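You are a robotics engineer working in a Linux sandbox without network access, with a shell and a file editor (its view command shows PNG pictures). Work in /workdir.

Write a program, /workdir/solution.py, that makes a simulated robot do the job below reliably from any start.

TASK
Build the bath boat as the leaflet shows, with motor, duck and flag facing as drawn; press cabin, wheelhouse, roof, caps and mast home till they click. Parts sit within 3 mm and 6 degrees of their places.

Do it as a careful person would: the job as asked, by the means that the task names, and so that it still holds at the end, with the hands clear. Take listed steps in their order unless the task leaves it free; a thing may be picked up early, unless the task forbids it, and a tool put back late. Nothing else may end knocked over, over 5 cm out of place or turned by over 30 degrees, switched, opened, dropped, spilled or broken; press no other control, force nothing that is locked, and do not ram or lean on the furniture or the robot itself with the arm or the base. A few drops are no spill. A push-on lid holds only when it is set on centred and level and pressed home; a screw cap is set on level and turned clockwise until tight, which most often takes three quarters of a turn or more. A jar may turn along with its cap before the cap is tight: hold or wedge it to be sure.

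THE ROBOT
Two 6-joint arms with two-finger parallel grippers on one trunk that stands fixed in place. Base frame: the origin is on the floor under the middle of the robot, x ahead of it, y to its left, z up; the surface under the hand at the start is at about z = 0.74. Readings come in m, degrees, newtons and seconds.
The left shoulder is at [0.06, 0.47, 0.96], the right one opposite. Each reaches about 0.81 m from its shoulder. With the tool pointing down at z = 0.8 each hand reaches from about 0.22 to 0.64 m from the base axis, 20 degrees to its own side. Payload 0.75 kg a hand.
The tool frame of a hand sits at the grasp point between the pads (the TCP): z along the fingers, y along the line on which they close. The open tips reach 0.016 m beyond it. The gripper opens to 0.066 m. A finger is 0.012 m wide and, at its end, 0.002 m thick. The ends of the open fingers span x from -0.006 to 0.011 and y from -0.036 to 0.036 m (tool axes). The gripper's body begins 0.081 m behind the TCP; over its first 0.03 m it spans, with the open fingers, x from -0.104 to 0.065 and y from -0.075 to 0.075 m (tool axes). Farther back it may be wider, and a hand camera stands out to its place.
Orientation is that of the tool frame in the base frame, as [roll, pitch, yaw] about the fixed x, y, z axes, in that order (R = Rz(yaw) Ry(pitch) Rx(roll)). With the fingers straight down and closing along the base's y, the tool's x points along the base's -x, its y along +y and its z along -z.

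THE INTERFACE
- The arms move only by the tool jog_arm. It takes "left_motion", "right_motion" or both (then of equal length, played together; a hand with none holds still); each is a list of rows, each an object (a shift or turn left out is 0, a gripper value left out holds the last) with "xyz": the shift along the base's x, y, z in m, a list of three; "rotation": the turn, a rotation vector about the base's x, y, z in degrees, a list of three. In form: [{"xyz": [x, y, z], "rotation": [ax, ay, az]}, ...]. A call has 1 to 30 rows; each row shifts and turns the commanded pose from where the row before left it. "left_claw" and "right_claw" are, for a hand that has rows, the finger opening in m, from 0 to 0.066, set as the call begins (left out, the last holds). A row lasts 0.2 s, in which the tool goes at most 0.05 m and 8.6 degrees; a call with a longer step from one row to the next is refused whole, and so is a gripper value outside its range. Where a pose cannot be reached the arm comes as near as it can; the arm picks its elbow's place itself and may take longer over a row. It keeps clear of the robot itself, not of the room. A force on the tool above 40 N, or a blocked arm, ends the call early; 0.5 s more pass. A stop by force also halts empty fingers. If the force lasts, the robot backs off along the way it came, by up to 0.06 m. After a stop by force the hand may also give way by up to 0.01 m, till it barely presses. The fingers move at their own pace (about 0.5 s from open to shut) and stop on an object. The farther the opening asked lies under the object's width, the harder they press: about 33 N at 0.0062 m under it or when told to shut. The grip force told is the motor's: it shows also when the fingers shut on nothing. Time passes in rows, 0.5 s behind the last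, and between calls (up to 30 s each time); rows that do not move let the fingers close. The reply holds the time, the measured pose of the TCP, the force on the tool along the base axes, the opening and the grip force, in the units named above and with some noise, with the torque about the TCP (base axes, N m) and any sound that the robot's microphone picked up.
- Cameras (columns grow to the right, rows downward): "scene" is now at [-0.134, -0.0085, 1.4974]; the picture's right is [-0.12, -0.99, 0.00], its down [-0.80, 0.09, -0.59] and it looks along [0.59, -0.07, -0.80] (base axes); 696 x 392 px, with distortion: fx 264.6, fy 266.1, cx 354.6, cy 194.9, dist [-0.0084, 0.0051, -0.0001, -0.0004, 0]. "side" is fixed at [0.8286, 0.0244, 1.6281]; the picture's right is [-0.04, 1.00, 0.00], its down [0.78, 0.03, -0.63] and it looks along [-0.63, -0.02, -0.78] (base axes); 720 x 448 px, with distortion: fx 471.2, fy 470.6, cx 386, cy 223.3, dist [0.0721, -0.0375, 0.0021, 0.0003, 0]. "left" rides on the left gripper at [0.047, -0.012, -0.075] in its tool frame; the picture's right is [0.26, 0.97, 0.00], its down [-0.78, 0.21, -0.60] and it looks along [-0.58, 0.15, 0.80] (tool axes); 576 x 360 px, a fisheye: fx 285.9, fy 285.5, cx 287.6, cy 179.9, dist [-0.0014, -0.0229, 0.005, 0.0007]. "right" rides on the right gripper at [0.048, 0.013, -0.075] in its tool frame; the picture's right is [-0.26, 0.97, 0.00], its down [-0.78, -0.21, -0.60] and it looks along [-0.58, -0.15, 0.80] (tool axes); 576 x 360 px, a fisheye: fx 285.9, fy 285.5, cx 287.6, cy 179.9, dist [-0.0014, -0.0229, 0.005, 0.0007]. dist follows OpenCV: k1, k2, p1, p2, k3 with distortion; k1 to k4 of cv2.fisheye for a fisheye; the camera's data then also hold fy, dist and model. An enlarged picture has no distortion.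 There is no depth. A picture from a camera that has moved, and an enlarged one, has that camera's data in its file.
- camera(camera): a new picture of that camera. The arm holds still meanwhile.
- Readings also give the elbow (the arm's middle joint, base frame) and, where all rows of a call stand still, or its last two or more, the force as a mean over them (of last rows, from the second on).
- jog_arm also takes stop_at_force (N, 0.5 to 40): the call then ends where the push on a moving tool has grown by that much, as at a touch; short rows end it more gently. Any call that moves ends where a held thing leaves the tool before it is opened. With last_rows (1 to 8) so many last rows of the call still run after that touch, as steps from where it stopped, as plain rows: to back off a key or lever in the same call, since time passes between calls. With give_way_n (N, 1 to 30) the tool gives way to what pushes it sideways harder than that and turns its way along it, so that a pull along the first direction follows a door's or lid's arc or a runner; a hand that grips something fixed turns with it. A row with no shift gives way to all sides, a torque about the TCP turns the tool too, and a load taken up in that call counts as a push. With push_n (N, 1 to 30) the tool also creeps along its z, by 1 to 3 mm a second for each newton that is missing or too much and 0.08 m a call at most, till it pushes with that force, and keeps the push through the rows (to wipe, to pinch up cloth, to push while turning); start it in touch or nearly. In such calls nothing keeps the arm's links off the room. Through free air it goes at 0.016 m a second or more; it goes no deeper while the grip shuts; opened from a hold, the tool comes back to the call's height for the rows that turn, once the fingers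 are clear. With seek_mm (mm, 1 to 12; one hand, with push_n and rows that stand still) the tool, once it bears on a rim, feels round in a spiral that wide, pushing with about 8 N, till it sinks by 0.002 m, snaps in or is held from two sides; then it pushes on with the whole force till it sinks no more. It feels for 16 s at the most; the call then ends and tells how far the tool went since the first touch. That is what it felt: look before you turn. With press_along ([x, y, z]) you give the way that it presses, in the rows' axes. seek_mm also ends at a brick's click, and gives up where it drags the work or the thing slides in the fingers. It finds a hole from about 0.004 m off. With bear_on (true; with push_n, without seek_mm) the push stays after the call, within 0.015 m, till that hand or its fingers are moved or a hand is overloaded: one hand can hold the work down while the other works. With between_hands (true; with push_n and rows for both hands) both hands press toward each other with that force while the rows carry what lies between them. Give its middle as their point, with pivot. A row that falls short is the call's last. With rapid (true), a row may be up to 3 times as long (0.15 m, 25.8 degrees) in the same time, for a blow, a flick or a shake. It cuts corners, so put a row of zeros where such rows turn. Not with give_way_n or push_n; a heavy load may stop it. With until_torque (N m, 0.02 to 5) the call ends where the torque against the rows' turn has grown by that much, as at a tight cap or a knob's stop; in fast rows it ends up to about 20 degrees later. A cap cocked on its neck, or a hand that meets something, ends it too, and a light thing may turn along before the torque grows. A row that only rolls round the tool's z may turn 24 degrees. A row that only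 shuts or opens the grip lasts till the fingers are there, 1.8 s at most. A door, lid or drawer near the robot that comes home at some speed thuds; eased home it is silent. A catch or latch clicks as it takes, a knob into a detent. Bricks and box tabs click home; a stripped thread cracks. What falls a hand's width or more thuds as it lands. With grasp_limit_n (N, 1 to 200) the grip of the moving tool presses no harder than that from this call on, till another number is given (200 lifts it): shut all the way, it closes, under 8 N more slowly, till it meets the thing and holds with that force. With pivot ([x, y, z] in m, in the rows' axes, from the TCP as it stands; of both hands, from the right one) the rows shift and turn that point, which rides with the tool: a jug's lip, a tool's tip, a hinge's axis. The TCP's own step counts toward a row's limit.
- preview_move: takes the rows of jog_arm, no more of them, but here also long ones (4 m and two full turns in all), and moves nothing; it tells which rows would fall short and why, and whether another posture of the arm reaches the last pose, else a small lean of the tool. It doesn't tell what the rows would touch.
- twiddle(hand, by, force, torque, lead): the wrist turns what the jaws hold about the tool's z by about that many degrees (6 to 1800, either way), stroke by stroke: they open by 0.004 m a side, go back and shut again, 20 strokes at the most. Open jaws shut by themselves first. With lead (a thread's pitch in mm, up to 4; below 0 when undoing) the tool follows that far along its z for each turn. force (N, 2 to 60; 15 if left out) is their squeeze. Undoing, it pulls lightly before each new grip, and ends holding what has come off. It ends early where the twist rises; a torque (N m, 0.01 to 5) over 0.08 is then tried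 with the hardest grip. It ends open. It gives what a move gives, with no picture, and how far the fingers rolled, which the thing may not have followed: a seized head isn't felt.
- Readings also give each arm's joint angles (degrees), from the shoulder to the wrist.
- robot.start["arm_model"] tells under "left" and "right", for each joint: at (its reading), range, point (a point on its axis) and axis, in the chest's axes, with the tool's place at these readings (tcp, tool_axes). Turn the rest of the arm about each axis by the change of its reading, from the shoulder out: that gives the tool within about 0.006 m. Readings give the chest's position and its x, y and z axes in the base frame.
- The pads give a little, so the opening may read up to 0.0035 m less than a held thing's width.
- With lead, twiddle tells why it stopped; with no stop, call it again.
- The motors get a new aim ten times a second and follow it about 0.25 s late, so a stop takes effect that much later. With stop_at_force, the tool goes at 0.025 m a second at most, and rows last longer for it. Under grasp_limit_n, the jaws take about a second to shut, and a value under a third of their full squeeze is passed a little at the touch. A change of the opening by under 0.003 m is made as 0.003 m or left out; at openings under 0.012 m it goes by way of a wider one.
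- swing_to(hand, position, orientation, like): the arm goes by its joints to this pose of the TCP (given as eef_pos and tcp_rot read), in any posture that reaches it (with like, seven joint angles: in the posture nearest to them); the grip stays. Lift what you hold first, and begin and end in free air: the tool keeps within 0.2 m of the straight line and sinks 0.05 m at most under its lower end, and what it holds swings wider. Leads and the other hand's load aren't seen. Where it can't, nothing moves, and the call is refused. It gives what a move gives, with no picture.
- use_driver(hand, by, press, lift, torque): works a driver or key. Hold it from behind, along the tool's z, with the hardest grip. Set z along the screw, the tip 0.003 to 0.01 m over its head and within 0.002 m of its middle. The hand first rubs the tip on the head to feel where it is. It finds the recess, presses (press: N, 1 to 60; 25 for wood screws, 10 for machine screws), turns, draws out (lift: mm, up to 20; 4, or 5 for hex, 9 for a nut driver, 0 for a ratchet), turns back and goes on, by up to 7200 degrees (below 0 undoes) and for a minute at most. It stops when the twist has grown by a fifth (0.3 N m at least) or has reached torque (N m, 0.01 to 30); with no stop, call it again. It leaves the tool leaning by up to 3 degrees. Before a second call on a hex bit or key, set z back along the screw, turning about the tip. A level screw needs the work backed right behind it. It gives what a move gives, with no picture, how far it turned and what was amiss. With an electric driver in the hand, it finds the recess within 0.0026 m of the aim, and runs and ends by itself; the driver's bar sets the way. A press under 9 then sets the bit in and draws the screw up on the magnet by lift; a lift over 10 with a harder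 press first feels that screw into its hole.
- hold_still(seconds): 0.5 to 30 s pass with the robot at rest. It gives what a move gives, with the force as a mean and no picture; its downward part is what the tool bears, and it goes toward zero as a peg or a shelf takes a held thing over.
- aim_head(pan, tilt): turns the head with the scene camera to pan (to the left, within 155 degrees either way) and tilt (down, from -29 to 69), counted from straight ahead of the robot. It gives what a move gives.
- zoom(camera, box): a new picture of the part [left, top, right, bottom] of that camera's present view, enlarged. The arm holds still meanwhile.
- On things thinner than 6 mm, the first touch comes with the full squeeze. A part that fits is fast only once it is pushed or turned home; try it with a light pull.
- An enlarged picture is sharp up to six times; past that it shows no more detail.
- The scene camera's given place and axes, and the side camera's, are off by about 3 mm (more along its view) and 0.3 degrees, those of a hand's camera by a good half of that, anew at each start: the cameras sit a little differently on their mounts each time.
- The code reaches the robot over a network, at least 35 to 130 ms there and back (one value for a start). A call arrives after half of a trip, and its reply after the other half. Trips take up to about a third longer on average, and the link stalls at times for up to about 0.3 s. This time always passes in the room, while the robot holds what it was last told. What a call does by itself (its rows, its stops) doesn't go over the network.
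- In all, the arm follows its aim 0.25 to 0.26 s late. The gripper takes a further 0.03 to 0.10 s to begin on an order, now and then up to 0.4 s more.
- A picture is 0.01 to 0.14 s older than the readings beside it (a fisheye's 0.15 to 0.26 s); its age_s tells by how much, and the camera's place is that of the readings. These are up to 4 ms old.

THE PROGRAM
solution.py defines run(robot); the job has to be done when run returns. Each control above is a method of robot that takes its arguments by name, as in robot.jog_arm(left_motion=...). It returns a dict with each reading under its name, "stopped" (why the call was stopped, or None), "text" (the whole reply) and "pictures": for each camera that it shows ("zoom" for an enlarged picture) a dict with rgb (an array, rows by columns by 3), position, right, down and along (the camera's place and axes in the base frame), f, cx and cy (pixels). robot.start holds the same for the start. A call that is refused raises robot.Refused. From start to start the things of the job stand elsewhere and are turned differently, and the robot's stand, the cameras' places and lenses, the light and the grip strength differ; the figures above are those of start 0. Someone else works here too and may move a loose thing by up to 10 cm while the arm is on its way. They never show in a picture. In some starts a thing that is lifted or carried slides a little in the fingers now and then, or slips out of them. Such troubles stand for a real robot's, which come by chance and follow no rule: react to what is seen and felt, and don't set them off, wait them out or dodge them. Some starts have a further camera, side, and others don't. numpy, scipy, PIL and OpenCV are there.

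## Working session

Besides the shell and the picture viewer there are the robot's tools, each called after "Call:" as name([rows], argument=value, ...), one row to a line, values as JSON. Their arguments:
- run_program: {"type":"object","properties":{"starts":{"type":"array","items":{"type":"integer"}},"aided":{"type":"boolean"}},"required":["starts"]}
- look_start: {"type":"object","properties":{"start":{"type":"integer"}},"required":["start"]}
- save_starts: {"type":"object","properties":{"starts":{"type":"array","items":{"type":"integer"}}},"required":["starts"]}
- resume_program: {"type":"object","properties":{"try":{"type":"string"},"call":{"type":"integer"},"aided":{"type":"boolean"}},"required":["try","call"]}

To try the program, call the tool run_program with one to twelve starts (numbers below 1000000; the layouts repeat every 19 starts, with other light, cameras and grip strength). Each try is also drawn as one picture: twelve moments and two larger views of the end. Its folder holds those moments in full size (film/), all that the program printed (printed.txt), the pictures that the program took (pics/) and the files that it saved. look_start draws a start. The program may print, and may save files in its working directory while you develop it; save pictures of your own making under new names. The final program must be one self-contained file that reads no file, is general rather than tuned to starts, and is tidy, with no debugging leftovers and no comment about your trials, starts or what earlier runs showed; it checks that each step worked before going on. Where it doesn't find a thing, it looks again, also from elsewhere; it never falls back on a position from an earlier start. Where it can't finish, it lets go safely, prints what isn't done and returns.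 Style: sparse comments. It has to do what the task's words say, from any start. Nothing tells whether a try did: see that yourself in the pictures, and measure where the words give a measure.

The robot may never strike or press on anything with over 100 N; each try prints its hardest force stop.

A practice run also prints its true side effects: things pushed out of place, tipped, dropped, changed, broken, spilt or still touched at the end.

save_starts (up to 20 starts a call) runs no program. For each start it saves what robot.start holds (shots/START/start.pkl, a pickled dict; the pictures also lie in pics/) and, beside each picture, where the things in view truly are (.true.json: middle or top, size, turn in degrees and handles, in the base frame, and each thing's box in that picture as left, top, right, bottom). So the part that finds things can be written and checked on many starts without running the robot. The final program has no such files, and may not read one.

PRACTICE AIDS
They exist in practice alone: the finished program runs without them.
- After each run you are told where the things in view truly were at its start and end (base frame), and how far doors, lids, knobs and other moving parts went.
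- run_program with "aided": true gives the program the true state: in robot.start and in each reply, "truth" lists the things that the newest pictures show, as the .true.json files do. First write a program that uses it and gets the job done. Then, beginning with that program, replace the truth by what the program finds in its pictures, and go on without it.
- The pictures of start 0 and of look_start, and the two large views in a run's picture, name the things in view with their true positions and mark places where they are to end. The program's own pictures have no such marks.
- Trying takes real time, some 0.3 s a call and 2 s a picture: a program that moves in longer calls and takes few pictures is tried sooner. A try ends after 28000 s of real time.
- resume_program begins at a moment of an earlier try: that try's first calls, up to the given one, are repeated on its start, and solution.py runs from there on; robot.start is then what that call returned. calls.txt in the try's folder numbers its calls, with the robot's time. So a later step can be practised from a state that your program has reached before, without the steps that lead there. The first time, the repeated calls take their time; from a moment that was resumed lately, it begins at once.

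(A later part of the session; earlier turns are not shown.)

View /tmp/m.png

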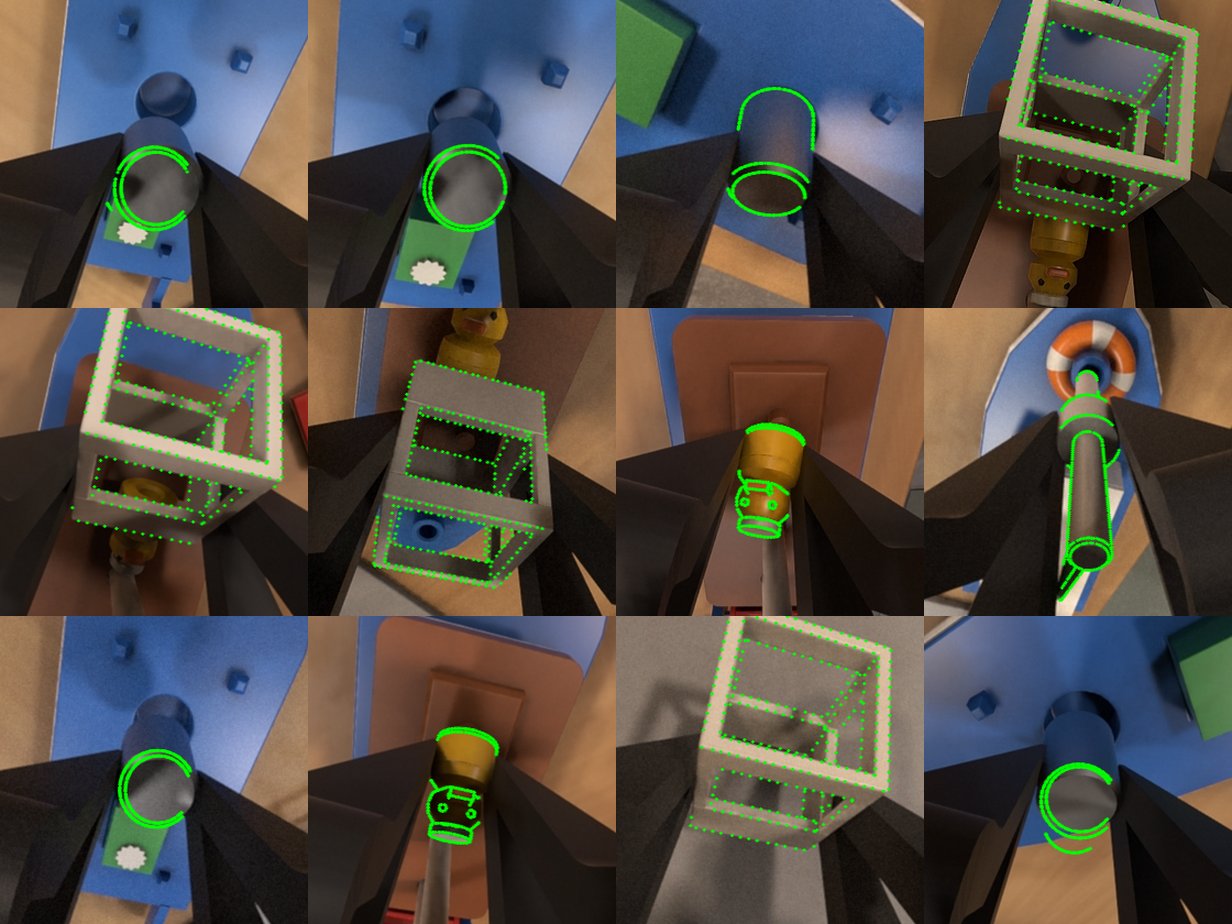

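```bash
cd /workdir && wc src/*.py && cat src/p_job.py
```

```text
   103    292   2069 src/a_math.py
   109    551   4753 src/b_shape.py
    59    466   3039 src/c_colour.py
   263   1858  13260 src/c_parts.py
   204   1403  10858 src/d_view.py
   112    785   5734 src/e_fit.py
   146   1017   7398 src/f_find.py
    54    358   2679 src/k_kin.py
   138    580   5166 src/l_belief.py
   258   1683  12284 src/m_plan.py
   208   1349  11074 src/n_arm.py
   367   2352  19210 src/o_eyes.py
   435   2134  19656 src/p_job.py
  2456  14828 117180 total


# ---------------------------------------------------------------- building

SLANT = 0.2
PECKS = [np.zeros(3)] * 2 + [r * MM * rz(a * DEG)[:, 0] for r, turn in ((0.9, 0), (1.7, 45)) for a in np.add((0, 180, 90, 270), turn)]


class Placing:
    """A held part on its way to a pose on the table or, riding with the mate, to a seat."""

    def __init__(self, part, move, seat=None, mate=None):
        self.part, self.move, self.arm, self.seat, self.mate = part, move, move.arm, seat, mate
        self.entry, self.clear = (seat.entry, seat.clear) if seat else (0.0, 0.0)
        self.local = inv(mate.T) @ move.goal if mate else move.goal
        shape, up = part.shape, self.local[2, :3]
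        self.lead = shape.middle + up * ((shape.convex - shape.middle) @ up).min() * (part.kind is not WHEEL)
        self.aside = np.zeros(3)

    @property
    def goal(self):
        return self.mate.T @ self.local if self.mate else self.local

    @property
    def offset(self):
        return apply(self.part.T, self.lead) - apply(self.goal, self.lead)

    @property
    def height(self):
        return self.offset[2]

    @property
    def tilt(self):
        return angle(self.part.T[2, :3], self.goal[2, :3])

    @property
    def point(self):
        return apply(self.part.local, self.lead)

    def aim(self, height):
        """The way down slants inward while there is room, so that shoulder and elbow never have to turn back."""
        slant = SLANT * np.clip(height - self.clear - 0.002, 0, 0.03) * self.arm.outward(self.goal)
        return shifted(self.goal, self.aside + slant + height * EZ) @ inv(self.part.local), self.point


class Builder(Bench):
    def __init__(self, robot):
        super().__init__(robot)
        self.hold, self.shunned = None, []

    def mate(self, seat):
        return next(t for t in self.things if t.kind is seat.mate)

    def misfit(self, part, seat):
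        """Shift and turn from the nearest right place to a part, in the mate's axes."""
        goal = min((seat.local @ fit for fit in part.kind.fits), key=lambda T: norm(gap(T, inv(self.mate(seat).T) @ part.T)[3:]))
        here = inv(self.mate(seat).T) @ part.T
        turn = gap(goal, here)[3:]
        if len(part.kind.fits) >= 24:
            turn = rotvec(align(goal[:3, 2], here[:3, 2]))
        return np.r_[middle(part.shape, here) - middle(part.shape, goal), turn]

    def stops(self, part, seat, relief, all_ways):
        kind, now = part.kind, levelled(part.kind, -part.T[2, :3])
        downs = [] if kind is MAST else [kind.rests[0]]
        if abs(now[2]) < 0.5:
            downs.append(now)
        if all_ways:
            downs += [levelled(kind, down) for down in kind.rests[1:]]
        spots = free_spots(self.arms, relief, self.inside, min(kind.shape.radius, 0.05), 2 if all_ways else 4)
        stops = [resting(kind.shape, down, a * DEG, spot) for spot in spots for a in range(0, 360, 30) for down in downs]
        if kind is MAST:
            stops += [self.mate(seat).T @ seat.local @ pose(R=rz(a * DEG)) for a in range(15, 360, 15)]
        return stops

    def next_move(self, part, seat):
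        relief = self.relief(part)
        goals = [self.mate(seat).T @ seat.local @ fit for fit in part.kind.fits]
        best = None
        for effort in range(3):
            stops = self.stops(part, seat, relief, effort == 2) if effort else ()
            best = plan(self.arms, part.kind, part.T, goals, relief, stops, seat.entry, True, 0.0, self.hold, self.shunned)
            if best and (effort or best.cost < EXTRA_MOVE + 0.5):
                break
        return best

    def way_in(self, part, move, relief):
        """The direction from which the open fingers can reach a grasp."""
        T = part.T @ move.grasp
        ways = [unit(EZ - T[:3, 1] * T[2, 1]), -T[:3, 2]]
        play = (move.opening - move.width) / 2

        def bumps(way):
            poses = np.array([shifted(T, way * d) for d in (0.006, 0.014, 0.024, 0.036)])
            room = room_cost(relief, move.arm.side, poses, np.full(4, move.width), np.full(4, play))
            return np.isinf(room).sum() + sum(not Grasps.clear(part.kind, inv(part.T) @ P, move.width, play) for P in poses)

        return min(ways, key=bumps)

    def over(self, arm, T, relief, width, least):
        """The pose raised until the hand, opened so wide, is clear of all things."""
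        clearance = relief.clearance(placed(T[None], arm.points(width)), 8)[0][0]
        return shifted(T, EZ * max(least, 0.012 - clearance))

    def check(self, arm, thing):
        """Looks at a thing; one that was never recognised from close by is searched for once more."""
        seen = thing in self.look(arm, thing)
        if not (seen or thing.sure or thing.parent or thing.wrong):
            self.lose(thing)
        if not thing.known:
            raise Trouble(f"the {thing.name} is not where it was")

    def pick(self, part, move):
        """Takes hold of a part, unless it turns out to lie otherwise than planned for."""
        arm, planned = move.arm, part.T
        way = self.way_in(part, move, self.relief(part))

        def grasp(back):
            return shifted(part.T @ move.grasp, way * back + 0.5 * SLANT * back * arm.outward(part.T))

        def as_planned():
            self.check(arm, part)
            return norm(middle(part.shape, planned) - part.middle) < 0.005 and norm(gap(planned, part.T)[3:]) < 8 * DEG

        self.fly(arm, self.over(arm, grasp(0.035), self.relief(), WIDE, 0.005), 0.015)
        if arm.width < WIDE - 0.002:
            arm.grip(WIDE)
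        if not as_planned():
            return False
        planned = part.T
        arm.steer(grasp(0.032), move.pinch)
        arm.grip(move.opening)
        arm.steer(grasp(0.022), move.pinch)
        if not as_planned():
            return False
        arm.reach(grasp(0.014), move.pinch, (0.6, 2, 1.2), 3)
        arm.steer(grasp(0.005), move.pinch, 0.005)
        arm.steer(grasp(0.0), move.pinch, 0.003, slack=(0.5, 0.35, 1.2))
        arm.reach(grasp(0.0), move.pinch, (0.8, 0.6, 1.5), 1)
        arm.grip(0)
        if not -0.0045 < arm.width - move.width < 0.002:
            self.shunned.append(move)
            arm.grip(move.opening)
            arm.steer(shifted(arm.tool.T, way * 0.035))
            part.loosen(doubts(3, 1, 5, 10))
            raise Trouble(f"the fingers missed the {part.name}")
        self.grasped(part, move)
        return True

    def grasped(self, part, move):
        """Takes in that the closed fingers have centred the part and squared it up."""
        arm = move.arm
        part.hand_over(arm.tool)
        part.loosen(np.diag(np.square([0.6 * MM, 2 * MM, 0.6 * MM, 4 * DEG, 2 * DEG, 4 * DEG])))
        centre, axis = apply(move.grasp, move.pinch), move.grasp[:3, 1]
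        if part.kind.rolls and abs(axis[2]) < 0.5:
            axis = unit(part.local[1, :3] * [1, 1, 0])
            centre = centre * [0, 0, 1]
        H = np.zeros((3, len(self.belief.P)))
        H[:, part.slot] = np.vstack([lever(apply(part.local, centre) - apply(part.local, part.pivot))[1], np.eye(6)[[3, 5]]])
        turn = rotvec(align(part.local[:3, :3] @ axis, EY))
        self.belief.observe(H, np.r_[-apply(part.local, centre)[1], turn[[0, 2]]], [0.3 * MM, DEG, DEG])
        arm.held, self.hold = part, move
        part.rested = part.built = False

    def lift(self, arm, height):
        start = arm.tool.T
        for up in np.linspace(0.006, height, math.ceil(height / 0.025) + 1):
            arm.steer(shifted(start, up * EZ), pace=0.004 if up < 0.01 else 0.008, slack=(0.5, 1.5, 1.5))

    def inspect(self, arm, part, mate=None):
        """Looks at a part and at all that bears its mate."""
        bearers = [t for t in self.things if mate and (t is mate or (t.kind in (HULL, DECK) and mate.rides_on(t)))]
        self.look(arm, part, *bearers)
        if mate and not self.hull.known:
            raise Trouble("the boat has moved")

    def watch(self, placing):
        part, move = placing.part, placing.move
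        part.loosen(doubts(0.4, 0.4, 1, 1))
        self.inspect(move.arm, part, placing.mate)
        slid = gap(move.grasp, inv(part.local))
        if norm(apply(part.local @ move.grasp, move.pinch) - move.pinch) > 0.005 or norm(slid[3:]) > 10 * DEG:
            raise Trouble(f"the {part.name} has slid in the fingers")

    def approach(self, placing):
        arm, entry = placing.arm, placing.entry
        self.fly(arm, placing.aim(entry + 0.03)[0], 0.015)
        for stages in ((), (0.021, 0.014), (0.009, 0.005)) if placing.seat else ((), (0.02, 0.012)):
            for above in stages:
                arm.steer(*placing.aim(entry + above))
            self.watch(placing)
            if norm(placing.goal[:3, 3] - placing.move.goal[:3, 3]) > 0.012:
                raise Trouble("the boat has shifted")

    def set_down(self, part, move):
        placing = Placing(part, move)
        self.approach(placing)
        self.lower(placing, 0.0008)
        self.release(placing)

    def insert(self, part, move, seat):
        """Brings the held part into its seat and, unless it is to be taken out again, pushes it home."""
        arm, placing = move.arm, Placing(part, move, seat, self.mate(seat))
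        arm.clicked, clicks = False, seat.clicks and move.final
        if norm(placing.offset) > 0.005:
            self.approach(placing)
            self.engage(placing)
            self.lower(placing, 0.0008 if move.final else 0.003)
            self.dragged(placing)
        if move.final and (clicks or placing.height > 0.0018) and not arm.clicked:
            part.loosen(doubts(0.5, 0.5, 2, 1))
            self.watch(placing)
            if norm(placing.offset[:2]) > 0.0025 or placing.tilt > 4 * DEG:
                self.withdraw(placing, "is not square in its seat")
            self.push_home(placing, clicks)
        if placing.height > (0.003 if clicks else 0.006) and not arm.clicked:
            self.withdraw(placing, "does not go in")
        self.release(placing)
        part.snapped = arm.clicked

    def withdraw(self, placing, why):
        self.shunned.append(placing.move)
        self.lift(placing.arm, max(0.01, placing.entry + 0.015 - placing.height))
        self.hull.loosen(doubts(2, 0, 0, 1))
        raise Trouble(f"the {placing.part.name} {why}")

    def engage(self, placing):
        """Dips the part into its seat; where it lands on the rim, it shakes it, then tries again a little aside."""
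        arm, entry, caught = placing.arm, placing.entry, placing.seat.caught

        def engaged():
            return placing.height < caught or arm.clicked

        for placing.aside in PECKS:
            arm.steer(*placing.aim(entry + 0.0025))
            arm.reach(*placing.aim(entry + 0.0015), tries=3)
            arm.steer(*placing.aim(caught - 0.0017), 0.0025, True)
            for radius in (0.0015, 0.003):
                if not engaged():
                    self.sink(placing, caught - 0.0022)
                if not engaged():
                    arm.shake(placing.point, radius)
            if engaged():
                return
            arm.steer(*placing.aim(entry + 0.012), 0.004)
            arm.steer(*placing.aim(entry + 0.006))
            self.jostled(placing.mate, 0.7)
            placing.part.loosen(doubts(0.3, 0.3, 2, 0.5))
            self.watch(placing)
        self.withdraw(placing, "does not find its seat")

    def sink(self, placing, height):
        placing.arm.steer(*placing.aim(height), 0.004, True, (0.7, 0.4, 0.8))

    def lower(self, placing, enough):
        """Goes down step by step until the part is low enough or sinks no more."""
        arm, stalls = placing.arm, 0
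        while placing.height > enough and not (placing.seat and arm.clicked):
            before = placing.height
            self.sink(placing, before - 0.012 if before > 0.016 else 0.003 if before > 0.006 else enough - 0.0008)
            if before - placing.height < 0.001:
                stalls += 1
                if placing.height < 0.003 or stalls == (3 if placing.seat else 2):
                    return
                if placing.seat:
                    arm.shake(placing.point, 0.002)

    def jostled(self, mate, mm):
        self.hull.loosen(doubts(mm, 0, 0, 0.6 * mm))
        for deck in self.things:
            if deck.kind is DECK and deck.built:
                deck.loosen(doubts(0.5, 0, 0, 1.5 if mate.kind in (DECK, WHEELHOUSE) else 0.7))

    def dragged(self, placing):
        """The boat is light, so it follows a part that is in its seat."""
        offset = placing.offset * [1, 1, 0]
        self.hull.local = shifted(self.hull.local, offset)
        self.jostled(placing.mate, 1 + 0.6 * norm(offset) / MM)
        placing.aside = np.zeros(3)

    def push_home(self, placing, clicks):
        """Pushes harder step by step until the part has clicked or, if it has no click, is down."""
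        arm = placing.arm
        for force in (10, 16, 21, 26, 30, 32, 34, 34) if clicks else (8, 12, 16, 20, 24):
            if arm.clicked or (placing.height < 0.001 and not clicks):
                break
            arm.press(force)
        arm.press(3)
        self.dragged(placing)

    def release(self, placing):
        arm, part, move = placing.arm, placing.part, placing.move
        arm.grip(move.opening)
        arm.held = self.hold = None
        if placing.seat:
            spin = heading(inv(placing.goal) @ part.T) * part.kind.rolls
            rise = max(0.5, 0.7 * placing.height / MM)
            part.reset(placing.goal @ pose(R=rz(spin)), doubts(0.6, rise, 1 + rise, 2.5), placing.mate)
        else:
            part.hand_over(None)
            part.loosen(doubts(1.5, 1 + abs(placing.height) / MM, 5, 3))
            self.rest(part)
        move.grasp = inv(part.T) @ arm.tool.T
        way = self.way_in(part, move, self.relief(part))
        start = arm.tool.T
        arm.steer(shifted(start, way * 0.008), move.pinch, 0.004, slack=(0.5, 1.5, 1.5))
        arm.steer(shifted(start, way * 0.03), move.pinch, slack=(0.5, 1.5, 1.5))
        clear = self.over(arm, arm.tool.T, self.relief(), WIDE, 0.0)
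        if clear[2, 3] > arm.tool.T[2, 3] + 0.006:
            arm.steer(clear, pace=0.015, slack=(1, 1.5, 1.5))
        arm.grip(WIDE)
        self.inspect(arm, part, placing.mate)

    def let_go(self):
        """Sets the held part down on a free spot, much as it hangs in the hand."""
        move = copy.copy(self.hold)
        arm, part = move.arm, move.arm.held
        down = -part.T[2, :3]
        if angle(levelled(part.kind, down), down) < 20 * DEG:
            down = levelled(part.kind, down)
        relief = self.relief()
        spots = free_spots([arm], relief, self.inside, min(part.shape.radius, 0.05))
        goals = np.array([resting(part.shape, down, a * DEG, spot) for spot in spots for a in range(0, 360, 30)] + [part.T])
        hands = goals @ inv(part.local)
        short = np.maximum(0.002 - relief.clearance(placed(hands, arm.points(move.opening)), 3)[0], 0)
        best = (posture_cost(arm.tool, hands) + 400 * short + np.arange(len(goals)) // (len(goals) - 1 or 1) * 99).argmin()
        move.goal, move.grasp = shifted(goals[best], max(0.0, short[best] - 0.002) * EZ), inv(part.local)
        self.set_down(part, move)

    def recover(self):
        """After trouble: a stopped hand goes up a little, and a part that has left the fingers counts as lost."""
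        for arm in self.arms:
            with contextlib.suppress(Trouble):
                if arm.stopped and not arm.parked:
                    arm.follow([arm.tool.q])
                    self.lift(arm, 0.02)
            if arm.held:
                with contextlib.suppress(Trouble):
                    arm.grip(0)
                if arm.width < max(self.hold.width - 0.006, 0.0012):
                    self.lose(arm.held)
                    arm.held.placed = False
                    arm.held = self.hold = None

    def berth(self):
        """Brings the hull to where both arms can work on it."""
        for _ in range(6):
            try:
                self.locate(self.hull)
                relief = self.relief(self.hull)
                parts = [(t.kind, t.T if t.placed else self.hull.T) for t in self.things]
                poses, costs, stay = berths(self.arms, self.hull.T, parts, relief, self.inside)
                if stay[0] and not self.hold:
                    return
                move = plan(self.arms, HULL, self.hull.T, poses[~stay], relief, (), 0.0, False, costs[~stay], self.hold, self.shunned)
                if not move:
                    return self.let_go() if self.hold else None
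                if self.hold or self.pick(self.hull, move):
                    self.lift(move.arm, 0.02)
                    return self.set_down(self.hull, move)
            except Trouble:
                self.recover()

    def sits(self, part, seat):
        off = self.misfit(part, seat)
        return part.parent is self.mate(seat) and norm(off[:2]) < 0.0025 and abs(off[2]) < 0.0025 and norm(off[3:]) < 4.5 * DEG

    def advance(self, part, seat):
        """One move of a part toward its seat. Tells whether it was the one that should bring it home."""
        self.locate(part, self.hull)
        move = self.next_move(part, seat)
        if not move and self.hold:
            self.let_go()
            return False
        if not move:
            raise Trouble(f"no way to take the {part.name} to its place")
        if not self.hold:
            seated, only_press = part.parent is not None, move.final and self.sits(part, seat)
            if not self.pick(part, move):
                return False
            if not only_press:
                self.lift(move.arm, seat.entry + 0.012 if seated else 0.02)
        if norm((self.mate(seat).T @ seat.local)[:3, 3] - move.goal[:3, 3]) < 0.04:
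            self.insert(part, move, seat)
        else:
            self.set_down(part, move)
        return move.final

    def install(self, seat):
        self.shunned, presses, reason = [], 0, "it does not sit right"
        for _ in range(10):
            part = min((t for t in self.things if t.kind is seat.kind and not t.built),
                       key=lambda t: (not t.parent, not t.known, norm(t.middle - self.hull.middle)))
            try:
                if self.advance(part, seat) and self.sits(part, seat):
                    presses += 1
                    if part.snapped or not seat.clicks or (presses > 1 and self.misfit(part, seat)[2] < 0.0008):
                        part.built = True
                        return
                    reason = "it does not click"
            except Trouble as trouble:
                reason = str(trouble)
                self.recover()
        raise Trouble(f"the {seat.kind.name} is not in place ({reason})")

    def build(self):
        self.survey()
        self.tour()
        self.caution = 0
        self.berth()
        for seat in STEPS:
            self.install(seat)

    def finish(self):
        """Leaves both hands empty and clear."""
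        for _ in range(3):
            try:
                if self.hold:
                    self.let_go()
                for arm in self.arms:
                    self.park(arm)
                return
            except Trouble:
                self.recover()


def run(robot):
    builder = Builder(robot)
    try:
        builder.build()
    except Trouble as trouble:
        left = [thing.name for thing in builder.things[1:] if not thing.built]
        print(f"The boat is not finished: {trouble}. Not fitted: {', '.join(left)}.")
    builder.finish()
```

```bash
cd /workdir && cat src/o_eyes.py
```

```text
# ---------------------------------------------------------------- keeping track of the things

SEARCH_ORDER = (HULL, DECK, WHEEL, CABIN, ROOF, MOTOR, CAP, CAP, RING, DUCK, MAST, WHEELHOUSE, FUNNEL, FUNNEL, BALLAST)


def model_doubt(sight, size):
    """How far a fit may be off for the shapes being a little wrong: most along the line of sight."""
    along, shape = np.outer(unit(sight), unit(sight)), 0.12 * MM / size
    shift = (0.1 * MM + 0.001 * norm(sight)) ** 2 * np.eye(3) + (norm(sight) * (0.002 + shape)) ** 2 * along
    return block_diag(shift, (0.1 * DEG + shape) ** 2 * np.eye(3))


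def in_line(view, body, others):
    """Those of the others that may hide part of a body."""
    eye = view.T[:3, 3]
    sight, size = middle(*body) - eye, body[0].radius
    hiding = []
    for shape, T in others:
        other = middle(shape, T) - eye
        cones = sum(math.asin(min(1, r / norm(v))) for r, v in ((size, sight), (shape.radius, other)))
        if shape in FINGERS.values() or (angle(sight, other) < cones and norm(other) - shape.radius < norm(sight) + size):
            hiding.append((shape, T))
    return hiding


def visible_share(view, bodies, hiding):
    uv, z = view.project(apply(bodies[0][1], surface(bodies[0][0], 6)))
    inside = float((view.holds(uv) & (z > 0.02)).mean())
    if inside < 0.03:
        return 0.0
    alone, amid = (len(Drawing(view, bodies + others, len(bodies), 40).inside(9999)[0]) for others in ([], hiding))
    return inside * amid / max(alone, 1)


def convincing(fit):
    return fit.length >= 30 and fit.edges > 0.3 and (fit.score > 0.36 or fit.edges > 0.35)


def refuted(fit):
    return fit.length >= 30 and fit.edges < (0.24 if fit.paint < -0.8 else 0.15)


class Bench:
    """The two arms and the things on the table, as far as the cameras have shown them."""

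    def __init__(self, robot):
        self.robot, self.belief = robot, Belief()
        self.arms = [Arm(robot, self.belief, name) for name in ("left", "right")]
        self.things = [Thing(self.belief, kind) for kind in SEARCH_ORDER]
        self.hull, self.furniture, self.boards = self.things[0], [(STAND, np.eye(4))], []
        self.caution, self.given_up = 20, []

    @property
    def fixtures(self):
        return self.furniture + [board.body for board in self.boards]

    def bodies(self, *without):
        held = [arm.held for arm in self.arms]
        return self.fixtures + [t.body for t in self.things if t.placed and t not in without and t not in held]

    def relief(self, *without):
        return Relief(self.bodies(*without))

    def group(self, thing):
        """A thing and all that is built firmly onto it; the deck has play on its posts."""
        firm = [t for t in self.things if t.parent is thing and t.built and t.kind is not DECK]
        return [thing] + [member for t in firm for member in self.group(t)]

    def inside(self, P):
        return self.between_boards.find_simplex(P[..., :2]) >= 0

    def park(self, arm):
        if not arm.parked:
            goal = pose([0.25, 0.46 * arm.side, 1.08], DOWN)
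            arm.fly(goal, self.relief() if self.boards else Relief([(STAND, np.eye(4)), (UNSEEN, np.eye(4))]), self.caution)
            arm.parked = True

    def fly(self, arm, goal, descent=0.0):
        self.park(self.arms[arm is self.arms[0]])
        arm.fly(goal, self.relief(), self.caution, descent)

    def overview(self):
        """A sharp picture of the table from the head, with the arms out of the way."""
        for arm in self.arms:
            self.park(arm)
        self.robot.aim_head(pan=0, tilt=52)
        whole = View(self.robot.camera(camera="scene")["pictures"]["scene"])
        uv = whole.project(np.array(list(itertools.product((0.18, 0.72), (-0.62, 0.62), (0.74, 0.8)))))[0]
        tile = whole.size // 6
        low, high = np.maximum(uv.min(0), 0), np.minimum(uv.max(0), whole.size) - tile
        xs, ys = (np.linspace(a, b, math.ceil((b - a) / (n - 3)) + 1).astype(int) for a, b, n in zip(low, high, tile))
        boxes = [[int(v) for v in (x, y, x + tile[0], y + tile[1])] for y in ys for x in xs]
        return View(stitched([self.robot.zoom(camera="scene", box=box)["pictures"]["zoom"] for box in boxes]))

    def survey(self):
        view = self.overview()
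        self.search(view, self.hull, region(0.17, 0.56, -0.62, 0.62))
        for kind, side in zip(BOARDS, (1, -1)):
            fit = find(view, kind, self.bodies(), region(0.17, 0.5, *sorted((0.1 * side, 0.55 * side))), 3)
            if fit is None or fit.edges < 0.2:
                raise Trouble("the parts boards are not in sight")
            self.boards.append(Thing(self.belief, kind))
            self.boards[-1].reset(pose([*fit.T[:2, 3], TABLE], rz(heading(fit.T))), doubts(4, 0.1, 0.02, 1))
        self.centre = np.mean([board.T[:3, 3] for board in self.boards], 0)
        self.between_boards = Delaunay(np.vstack([apply(board.T, board.shape.convex)[:, :2] for board in self.boards]))
        for kind, offset in ((LEAFLET, (0.3, 0, 0)), (TRAY, (0.29, 0.4, 0)), (TRAY, (0.29, -0.4, 0))):
            T = fit_near(view, kind, self.centre + offset, self.bodies()).T
            self.furniture.append((kind.shape, pose([*T[:2, 3], TABLE], rz(heading(T)))))
        for thing in self.things:
            if not thing.known:
                self.search(view, thing, self.near_boards(0.0))

    def near_boards(self, more):
        x, y, _ = self.centre
        return region(max(0.17, x - 0.14 - more), x + 0.21 + more, y - 0.53 - more, y + 0.53 + more)

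    def search(self, view, thing, allowed, least=0.4):
        others = [t.body for t in self.things if t.known and t is not thing and not t.rides_on(thing)]
        others += [finger.body for arm in self.arms for finger in arm.fingers]
        kind, load = thing.kind, [t for t in self.things if t.rides_on(thing)]
        if load:
            kind = Kind(kind.name, merged([(t.shape, inv(thing.T) @ t.T) for t in [thing, *load]]), kind.paint, kind.grips)
        fit = find(view, kind, self.fixtures + others, allowed, wrong=thing.wrong)
        if fit and fit.score > least and fit.edges > 0.25:
            self.put_at(thing, fit.T)
        elif fit and fit.score > (thing.hunch[0] if thing.hunch else 0.25):
            thing.hunch = fit.score, fit.T

    def put_at(self, thing, T):
        if thing is self.hull:
            thing.reset(pose([*T[:2, 3], TABLE], rz(heading(T))), doubts(5, 3, 0.5, 3))
        else:
            thing.reset(T, doubts(5, 4, 6, 6))
        thing.known = thing.placed = True
        thing.rested = thing.sure = False
        thing.hunch, thing.facing = None, 0.0
        self.rest(thing)

    def lose(self, thing):
        if not thing.sure:
            thing.wrong.append(thing.middle)
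        thing.hand_over(None)
        thing.known = False

    def rest(self, thing):
        """Takes in that a loose thing touches the ground and does not sink into it."""
        if thing.parent:
            return
        margin = 0.001
        if self.boards:
            H = min(self.boards, key=lambda board: norm(board.middle - thing.middle)).relative_to(thing)[:2]
            margin += math.sqrt(np.diag(H @ self.belief.P @ H.T).max())
        if not thing.rested:
            self.settle(thing, margin)
        points = apply(thing.T, thing.shape.convex)
        sunk = (ground(points, self.fixtures, -2 * margin) - points[:, 2]).max()
        if sunk > 0.0012:
            thing.loosen(doubts(0.3, 0.5, 1, 0) * (sunk / MM) ** 2)
            self.belief.observe(thing.relative_to(None)[2:3], np.array([sunk]), [0.3 * MM])

    def settle(self, thing, margin):
        """A thing lies flat where it can; else its lowest point is on the ground. Boards' edges are known within margin."""
        T, H, P = thing.T, thing.relative_to(None), self.belief.P
        points = apply(T, thing.shape.convex)
        heights = np.array([ground(points, self.fixtures, grown) for grown in (-margin, margin)])
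        flat = levelled(thing.kind, -T[2, :3])
        upright = abs(flat[2]) > 0.5
        axes = np.array([unit(np.cross(T[:3, 2], EZ))] if thing.kind.rolls and not upright else [EX, EY])
        turn = axes @ rotvec(align(T[:3, :3] @ flat, -EZ))
        wobble = math.sqrt(np.diag(axes @ H[3:] @ P @ H[3:].T @ axes.T).max())
        even = np.ptp(heights) == 0 or thing is self.hull
        lies_flat = norm(turn) < 15 * DEG if even else norm(turn) < 2.5 * DEG and wobble < 1.2 * DEG
        if lies_flat and (upright or thing.kind not in (DUCK, MAST)):
            height = TABLE if thing is self.hull else heights.max()
            rise = height + ((thing.shape.convex - thing.shape.middle) @ flat).max() - thing.middle[2]
            rows, residual = np.vstack([H[2], axes @ H[3:]]), np.r_[rise, turn]
            spread = np.array([0.25 * MM] + [0.1 * DEG + 0.1 * MM / thing.shape.radius] * len(axes))
        elif even or (wobble < 2 * DEG and norm(turn) > 4 * DEG):
            k = points[:, 2].argmin()
            if np.ptp(heights[:, k]) > 0 and points[k, 2] > TABLE + 0.004:
                return
            rows = (lever(points[k] - thing.middle) @ H)[2:3]
            residual, spread = heights[:1, k] - points[k, 2], np.array([0.5 * MM + wobble * thing.shape.radius / 2])
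        else:
            return
        if np.all(residual ** 2 < 12 * (np.diag(rows @ P @ rows.T) + 4 * spread ** 2)):
            self.belief.observe(rows, residual, spread)
            thing.rested = len(rows) > 1 or wobble < DEG

    def track(self, view, camera, group, hiding, beat=0.0):
        """Fits a rigid group to a hand's picture and, if that convinces, takes it into the belief."""
        rough = None
        while True:
            view.T, bodies = camera.T, [t.body for t in group]
            others = in_line(view, bodies[0], [t.body for t in hiding])
            centre = middle(*bodies[0])
            H = lever(centre) @ (group[0].jacobian() - camera.jacobian())
            doubt = H @ self.belief.P @ H.T + model_doubt(centre - view.T[:3, 3], bodies[0][0].radius)
            outline = Drawing(view, bodies + others, len(bodies), 60).outline(60)
            if len(outline.P) < 12:
                return rough
            J = sensitivity(view, *outline.locate(view), centre)
            reach, guess = 6 if rough else 2.5 * math.sqrt(np.percentile(((J @ doubt) * J).sum(1), 80)), None
            if reach > 16:
                small = view.reduced(min(reach / 16, 8))
                guess = best_shift(small, bodies, others, 18)[1][0][1]
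                reach = min(reach, 4 * view.f / small.f + 6)
            fit = Fit(view, bodies, doubt, others, max(reach, 6), guess)
            fit.taken = convincing(fit) and fit.edges > beat and fit.change @ fit.prior @ fit.change < 60
            if not fit.taken:
                return rough or fit
            final = rough or (guess is None and norm(fit.change[:3]) < 2 * MM and norm(fit.change[3:]) < 2 * DEG)
            self.belief.absorb(H, doubt, fit, final)
            if final:
                return fit
            rough = fit

    def hiding(self, arm, group):
        elsewhere = [other.held for other in self.arms if other is not arm]
        return arm.fingers + [t for t in self.things if t.known and t not in group + elsewhere]

    def look(self, arm, *focus):
        """Takes a picture with a hand's camera and follows up the things in it. Returns those that were recognised."""
        self.view = view = arm.photo()
        eye, seen = view.T[:3, 3], []
        if not arm.held and arm.width > 0.06 and self.caution:
            self.track(view, arm.camera, arm.fingers, [])
        near = [t for t in self.things if t.known and norm(t.middle - eye) < 0.3 + t.shape.radius
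                and (t in focus or not t.parent or (t.kind is DECK and t.built))]
        for thing in sorted(near, key=lambda t: (t.parent is not None, t in focus and t is not self.hull,
                                                 -t.shape.radius / norm(t.middle - eye))):
            if thing.known and self.follow_up(view, arm, thing, thing in focus):
                seen.append(thing)
                self.rest(thing)
        for board in self.boards if seen and self.caution else ():
            if norm(board.middle - eye) < 0.35:
                self.track(view, arm.camera, [board], self.hiding(arm, []))
        for thing in seen:
            self.rest(thing)
        return seen

    def follow_up(self, view, arm, thing, wanted):
        """Brings a thing's pose up to date; one that is plainly not there counts as lost."""
        view.T, group = arm.camera.T, self.group(thing)
        hiding = self.hiding(arm, group)
        share = visible_share(view, [t.body for t in group], in_line(view, thing.body, [t.body for t in hiding]))
        fit = share > (0.04 if wanted or thing is self.hull else 0.5) and self.track(view, arm.camera, group, hiding)
        if not fit:
            return False
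        plain = share > (0.25 if wanted or thing is self.hull else 0.75)
        if not fit.taken and (wanted or (plain and (refuted(fit) or convincing(fit)))):
            fit = self.find_again(view, arm, thing, fit) or fit
        thing.doubted = plain and not fit.taken and refuted(fit)
        if thing.doubted and not thing.built and thing is not arm.held:
            self.lose(thing)
        if fit.taken and share > 0.7 and not thing.built:
            if wanted or not thing.sure:
                self.check_twins(view, arm, thing, fit.others)
            if thing.kind is DUCK:
                self.check_facing(view, arm, thing, fit.others)
        return fit.taken

    def find_again(self, view, arm, thing, first):
        """Looks more widely round the place where a thing was expected."""
        group, held = self.group(thing), thing is arm.held
        hiding, beat = self.hiding(arm, group), 0.0 if convincing(first) else first.edges + 0.08
        if thing is self.hull:
            strays = [] if held else [doubts(6, 0.3, 0.3, 3), doubts(20, 0.3, 0.3, 10)]
        elif held:
            strays = [np.diag(np.square([4 * MM, MM, 4 * MM, 4 * DEG, 14 * DEG, 4 * DEG]))]
        else:
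            strays = [doubts(1.5, 0.5, 0.5, 3) if thing.built else doubts(4, 3, 5, 8)]
        for doubt in strays:
            before = self.belief.P.copy()
            thing.loosen(doubt)
            fit = self.track(view, arm.camera, group, hiding, beat)
            if fit and fit.taken:
                thing.rested = False
                return fit
            self.belief.P = before
        if thing is self.hull or thing.built:
            return None
        view.T, others = arm.camera.T, [t.body for t in hiding]
        if held:
            fit = fit_in_hand(view, thing.body, arm.tool.T, first.others)
            if convincing(fit) and fit.edges > first.edges + 0.12:
                return self.turn_to(view, arm, thing, fit.T)
        else:
            fit = fit_near(view, thing.kind, thing.middle, self.fixtures + others)
            if fit.edges > max(0.4, beat) and fit.score > 0.5 and apart(thing.shape, fit.T, others):
                self.put_at(thing, fit.T)
                return self.track(view, arm.camera, group, hiding)
        return None

    def turn_to(self, view, arm, thing, T):
        thing.local, thing.rested = thing.local @ inv(thing.T) @ T, False
        thing.loosen(doubts(1.5, 1.5, 4, 8))
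        return self.track(view, arm.camera, [thing], self.hiding(arm, [thing]))

    def check_twins(self, view, arm, thing, others):
        """Tries the poses that look nearly the same, and lying flat where a thing seems to lean."""
        view.T, doubt, kind = arm.camera.T, doubts(1.5, 1.5, 4, 12), thing.kind
        fit = Fit(view, [thing.body], doubt, others, 6)
        rivals, down = [fit.T @ turn for turn in kind.twins], -thing.T[2, :3]
        if not thing.parent and angle(levelled(kind, down), down) > 3 * DEG:
            flat = thing.T @ about(thing.shape.middle / MM, align(levelled(kind, down), down))
            rivals.append(grounded(view, thing.shape, flat, self.fixtures))
        best = best_of(view, fit, rivals, doubt, 0.06 if thing.sure else 0.02)
        if best is not fit:
            self.turn_to(view, arm, thing, best.T)
        thing.sure = thing.sure or norm(thing.middle - view.T[:3, 3]) < 0.2

    def check_facing(self, view, arm, duck, others):
        """The beak is small and often hidden, so what the pictures say of it is added up."""
        view.T = arm.camera.T
        duck.facing = 0.9 * duck.facing + beak_evidence(view, duck.T, others)
        best = duck.facing.argmax()
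        if duck.facing[best] > duck.facing[[-1, 0, 1]].max() + 0.02:
            duck.facing = np.roll(duck.facing, -best)
            self.turn_to(view, arm, duck, duck.T @ DUCK_TURNS[best])

    def vantage(self, arm, target, away, turn=None):
        """A pose from which a hand's camera sees a spot from so far away, and what it costs."""
        yaws = np.arange(0, 360, 15) * DEG
        sight = apply(arm.mount, away * unit([0, -0.12, 1]))
        T = np.array([pose(target - rz(yaw) @ DOWN @ sight, rz(yaw) @ DOWN) for yaw in yaws])
        cost = posture_cost(arm.tool, T) + (0 if turn is None else 1 - np.cos(yaws - turn))
        cost[self.relief().clearance(placed(T, arm.points(WIDE)), 15 + self.caution)[0] < (15 + self.caution) * MM] = np.inf
        return T[cost.argmin()], cost.min()

    def tour(self, more=0.0):
        """Each hand looks over its side of the table, which also tells how it truly sits."""
        spots = ((0.0, 0.0, 1.0), (0.1, 0.2, 2.6), (0.1, 0.42, 0.8), (-0.04, 0.4, -1.2), (-0.04, 0.2, 0.0))
        for arm in self.arms:
            for x, y, turn in spots:
                target = self.centre + [x, y * arm.side, 0] if y or not self.hull.known else self.hull.middle
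                T, cost = self.vantage(arm, target, 0.27, -turn * arm.side)
                if np.isfinite(cost) and not arm.held:
                    self.fly(arm, T)
                    arm.grip(WIDE)
                    self.look(arm)
                    for thing in self.things:
                        if not thing.known:
                            self.view.T = arm.camera.T
                            self.search(self.view, thing, self.near_boards(more), 0.55)
                    if more and all(t.known for t in self.things):
                        return

    def locate(self, *wanted):
        """Looks for lost things from the head and, if one of the wanted is still missing, with the hands."""
        lost = [t for t in self.things if not t.known]
        if any(t in wanted or t not in self.given_up for t in lost):
            view = self.overview()
            for thing in lost:
                self.search(view, thing, self.near_boards(0.1))
        if not all(t.known for t in wanted):
            self.tour(0.1)
        for thing in lost:
            if not thing.known and thing.hunch:
                self.put_at(thing, thing.hunch[1])
        self.given_up = [t for t in lost if not t.known]
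        for thing in wanted:
            if not thing.known:
                thing.wrong = []
                raise Trouble(f"the {thing.name} is not in sight")
```

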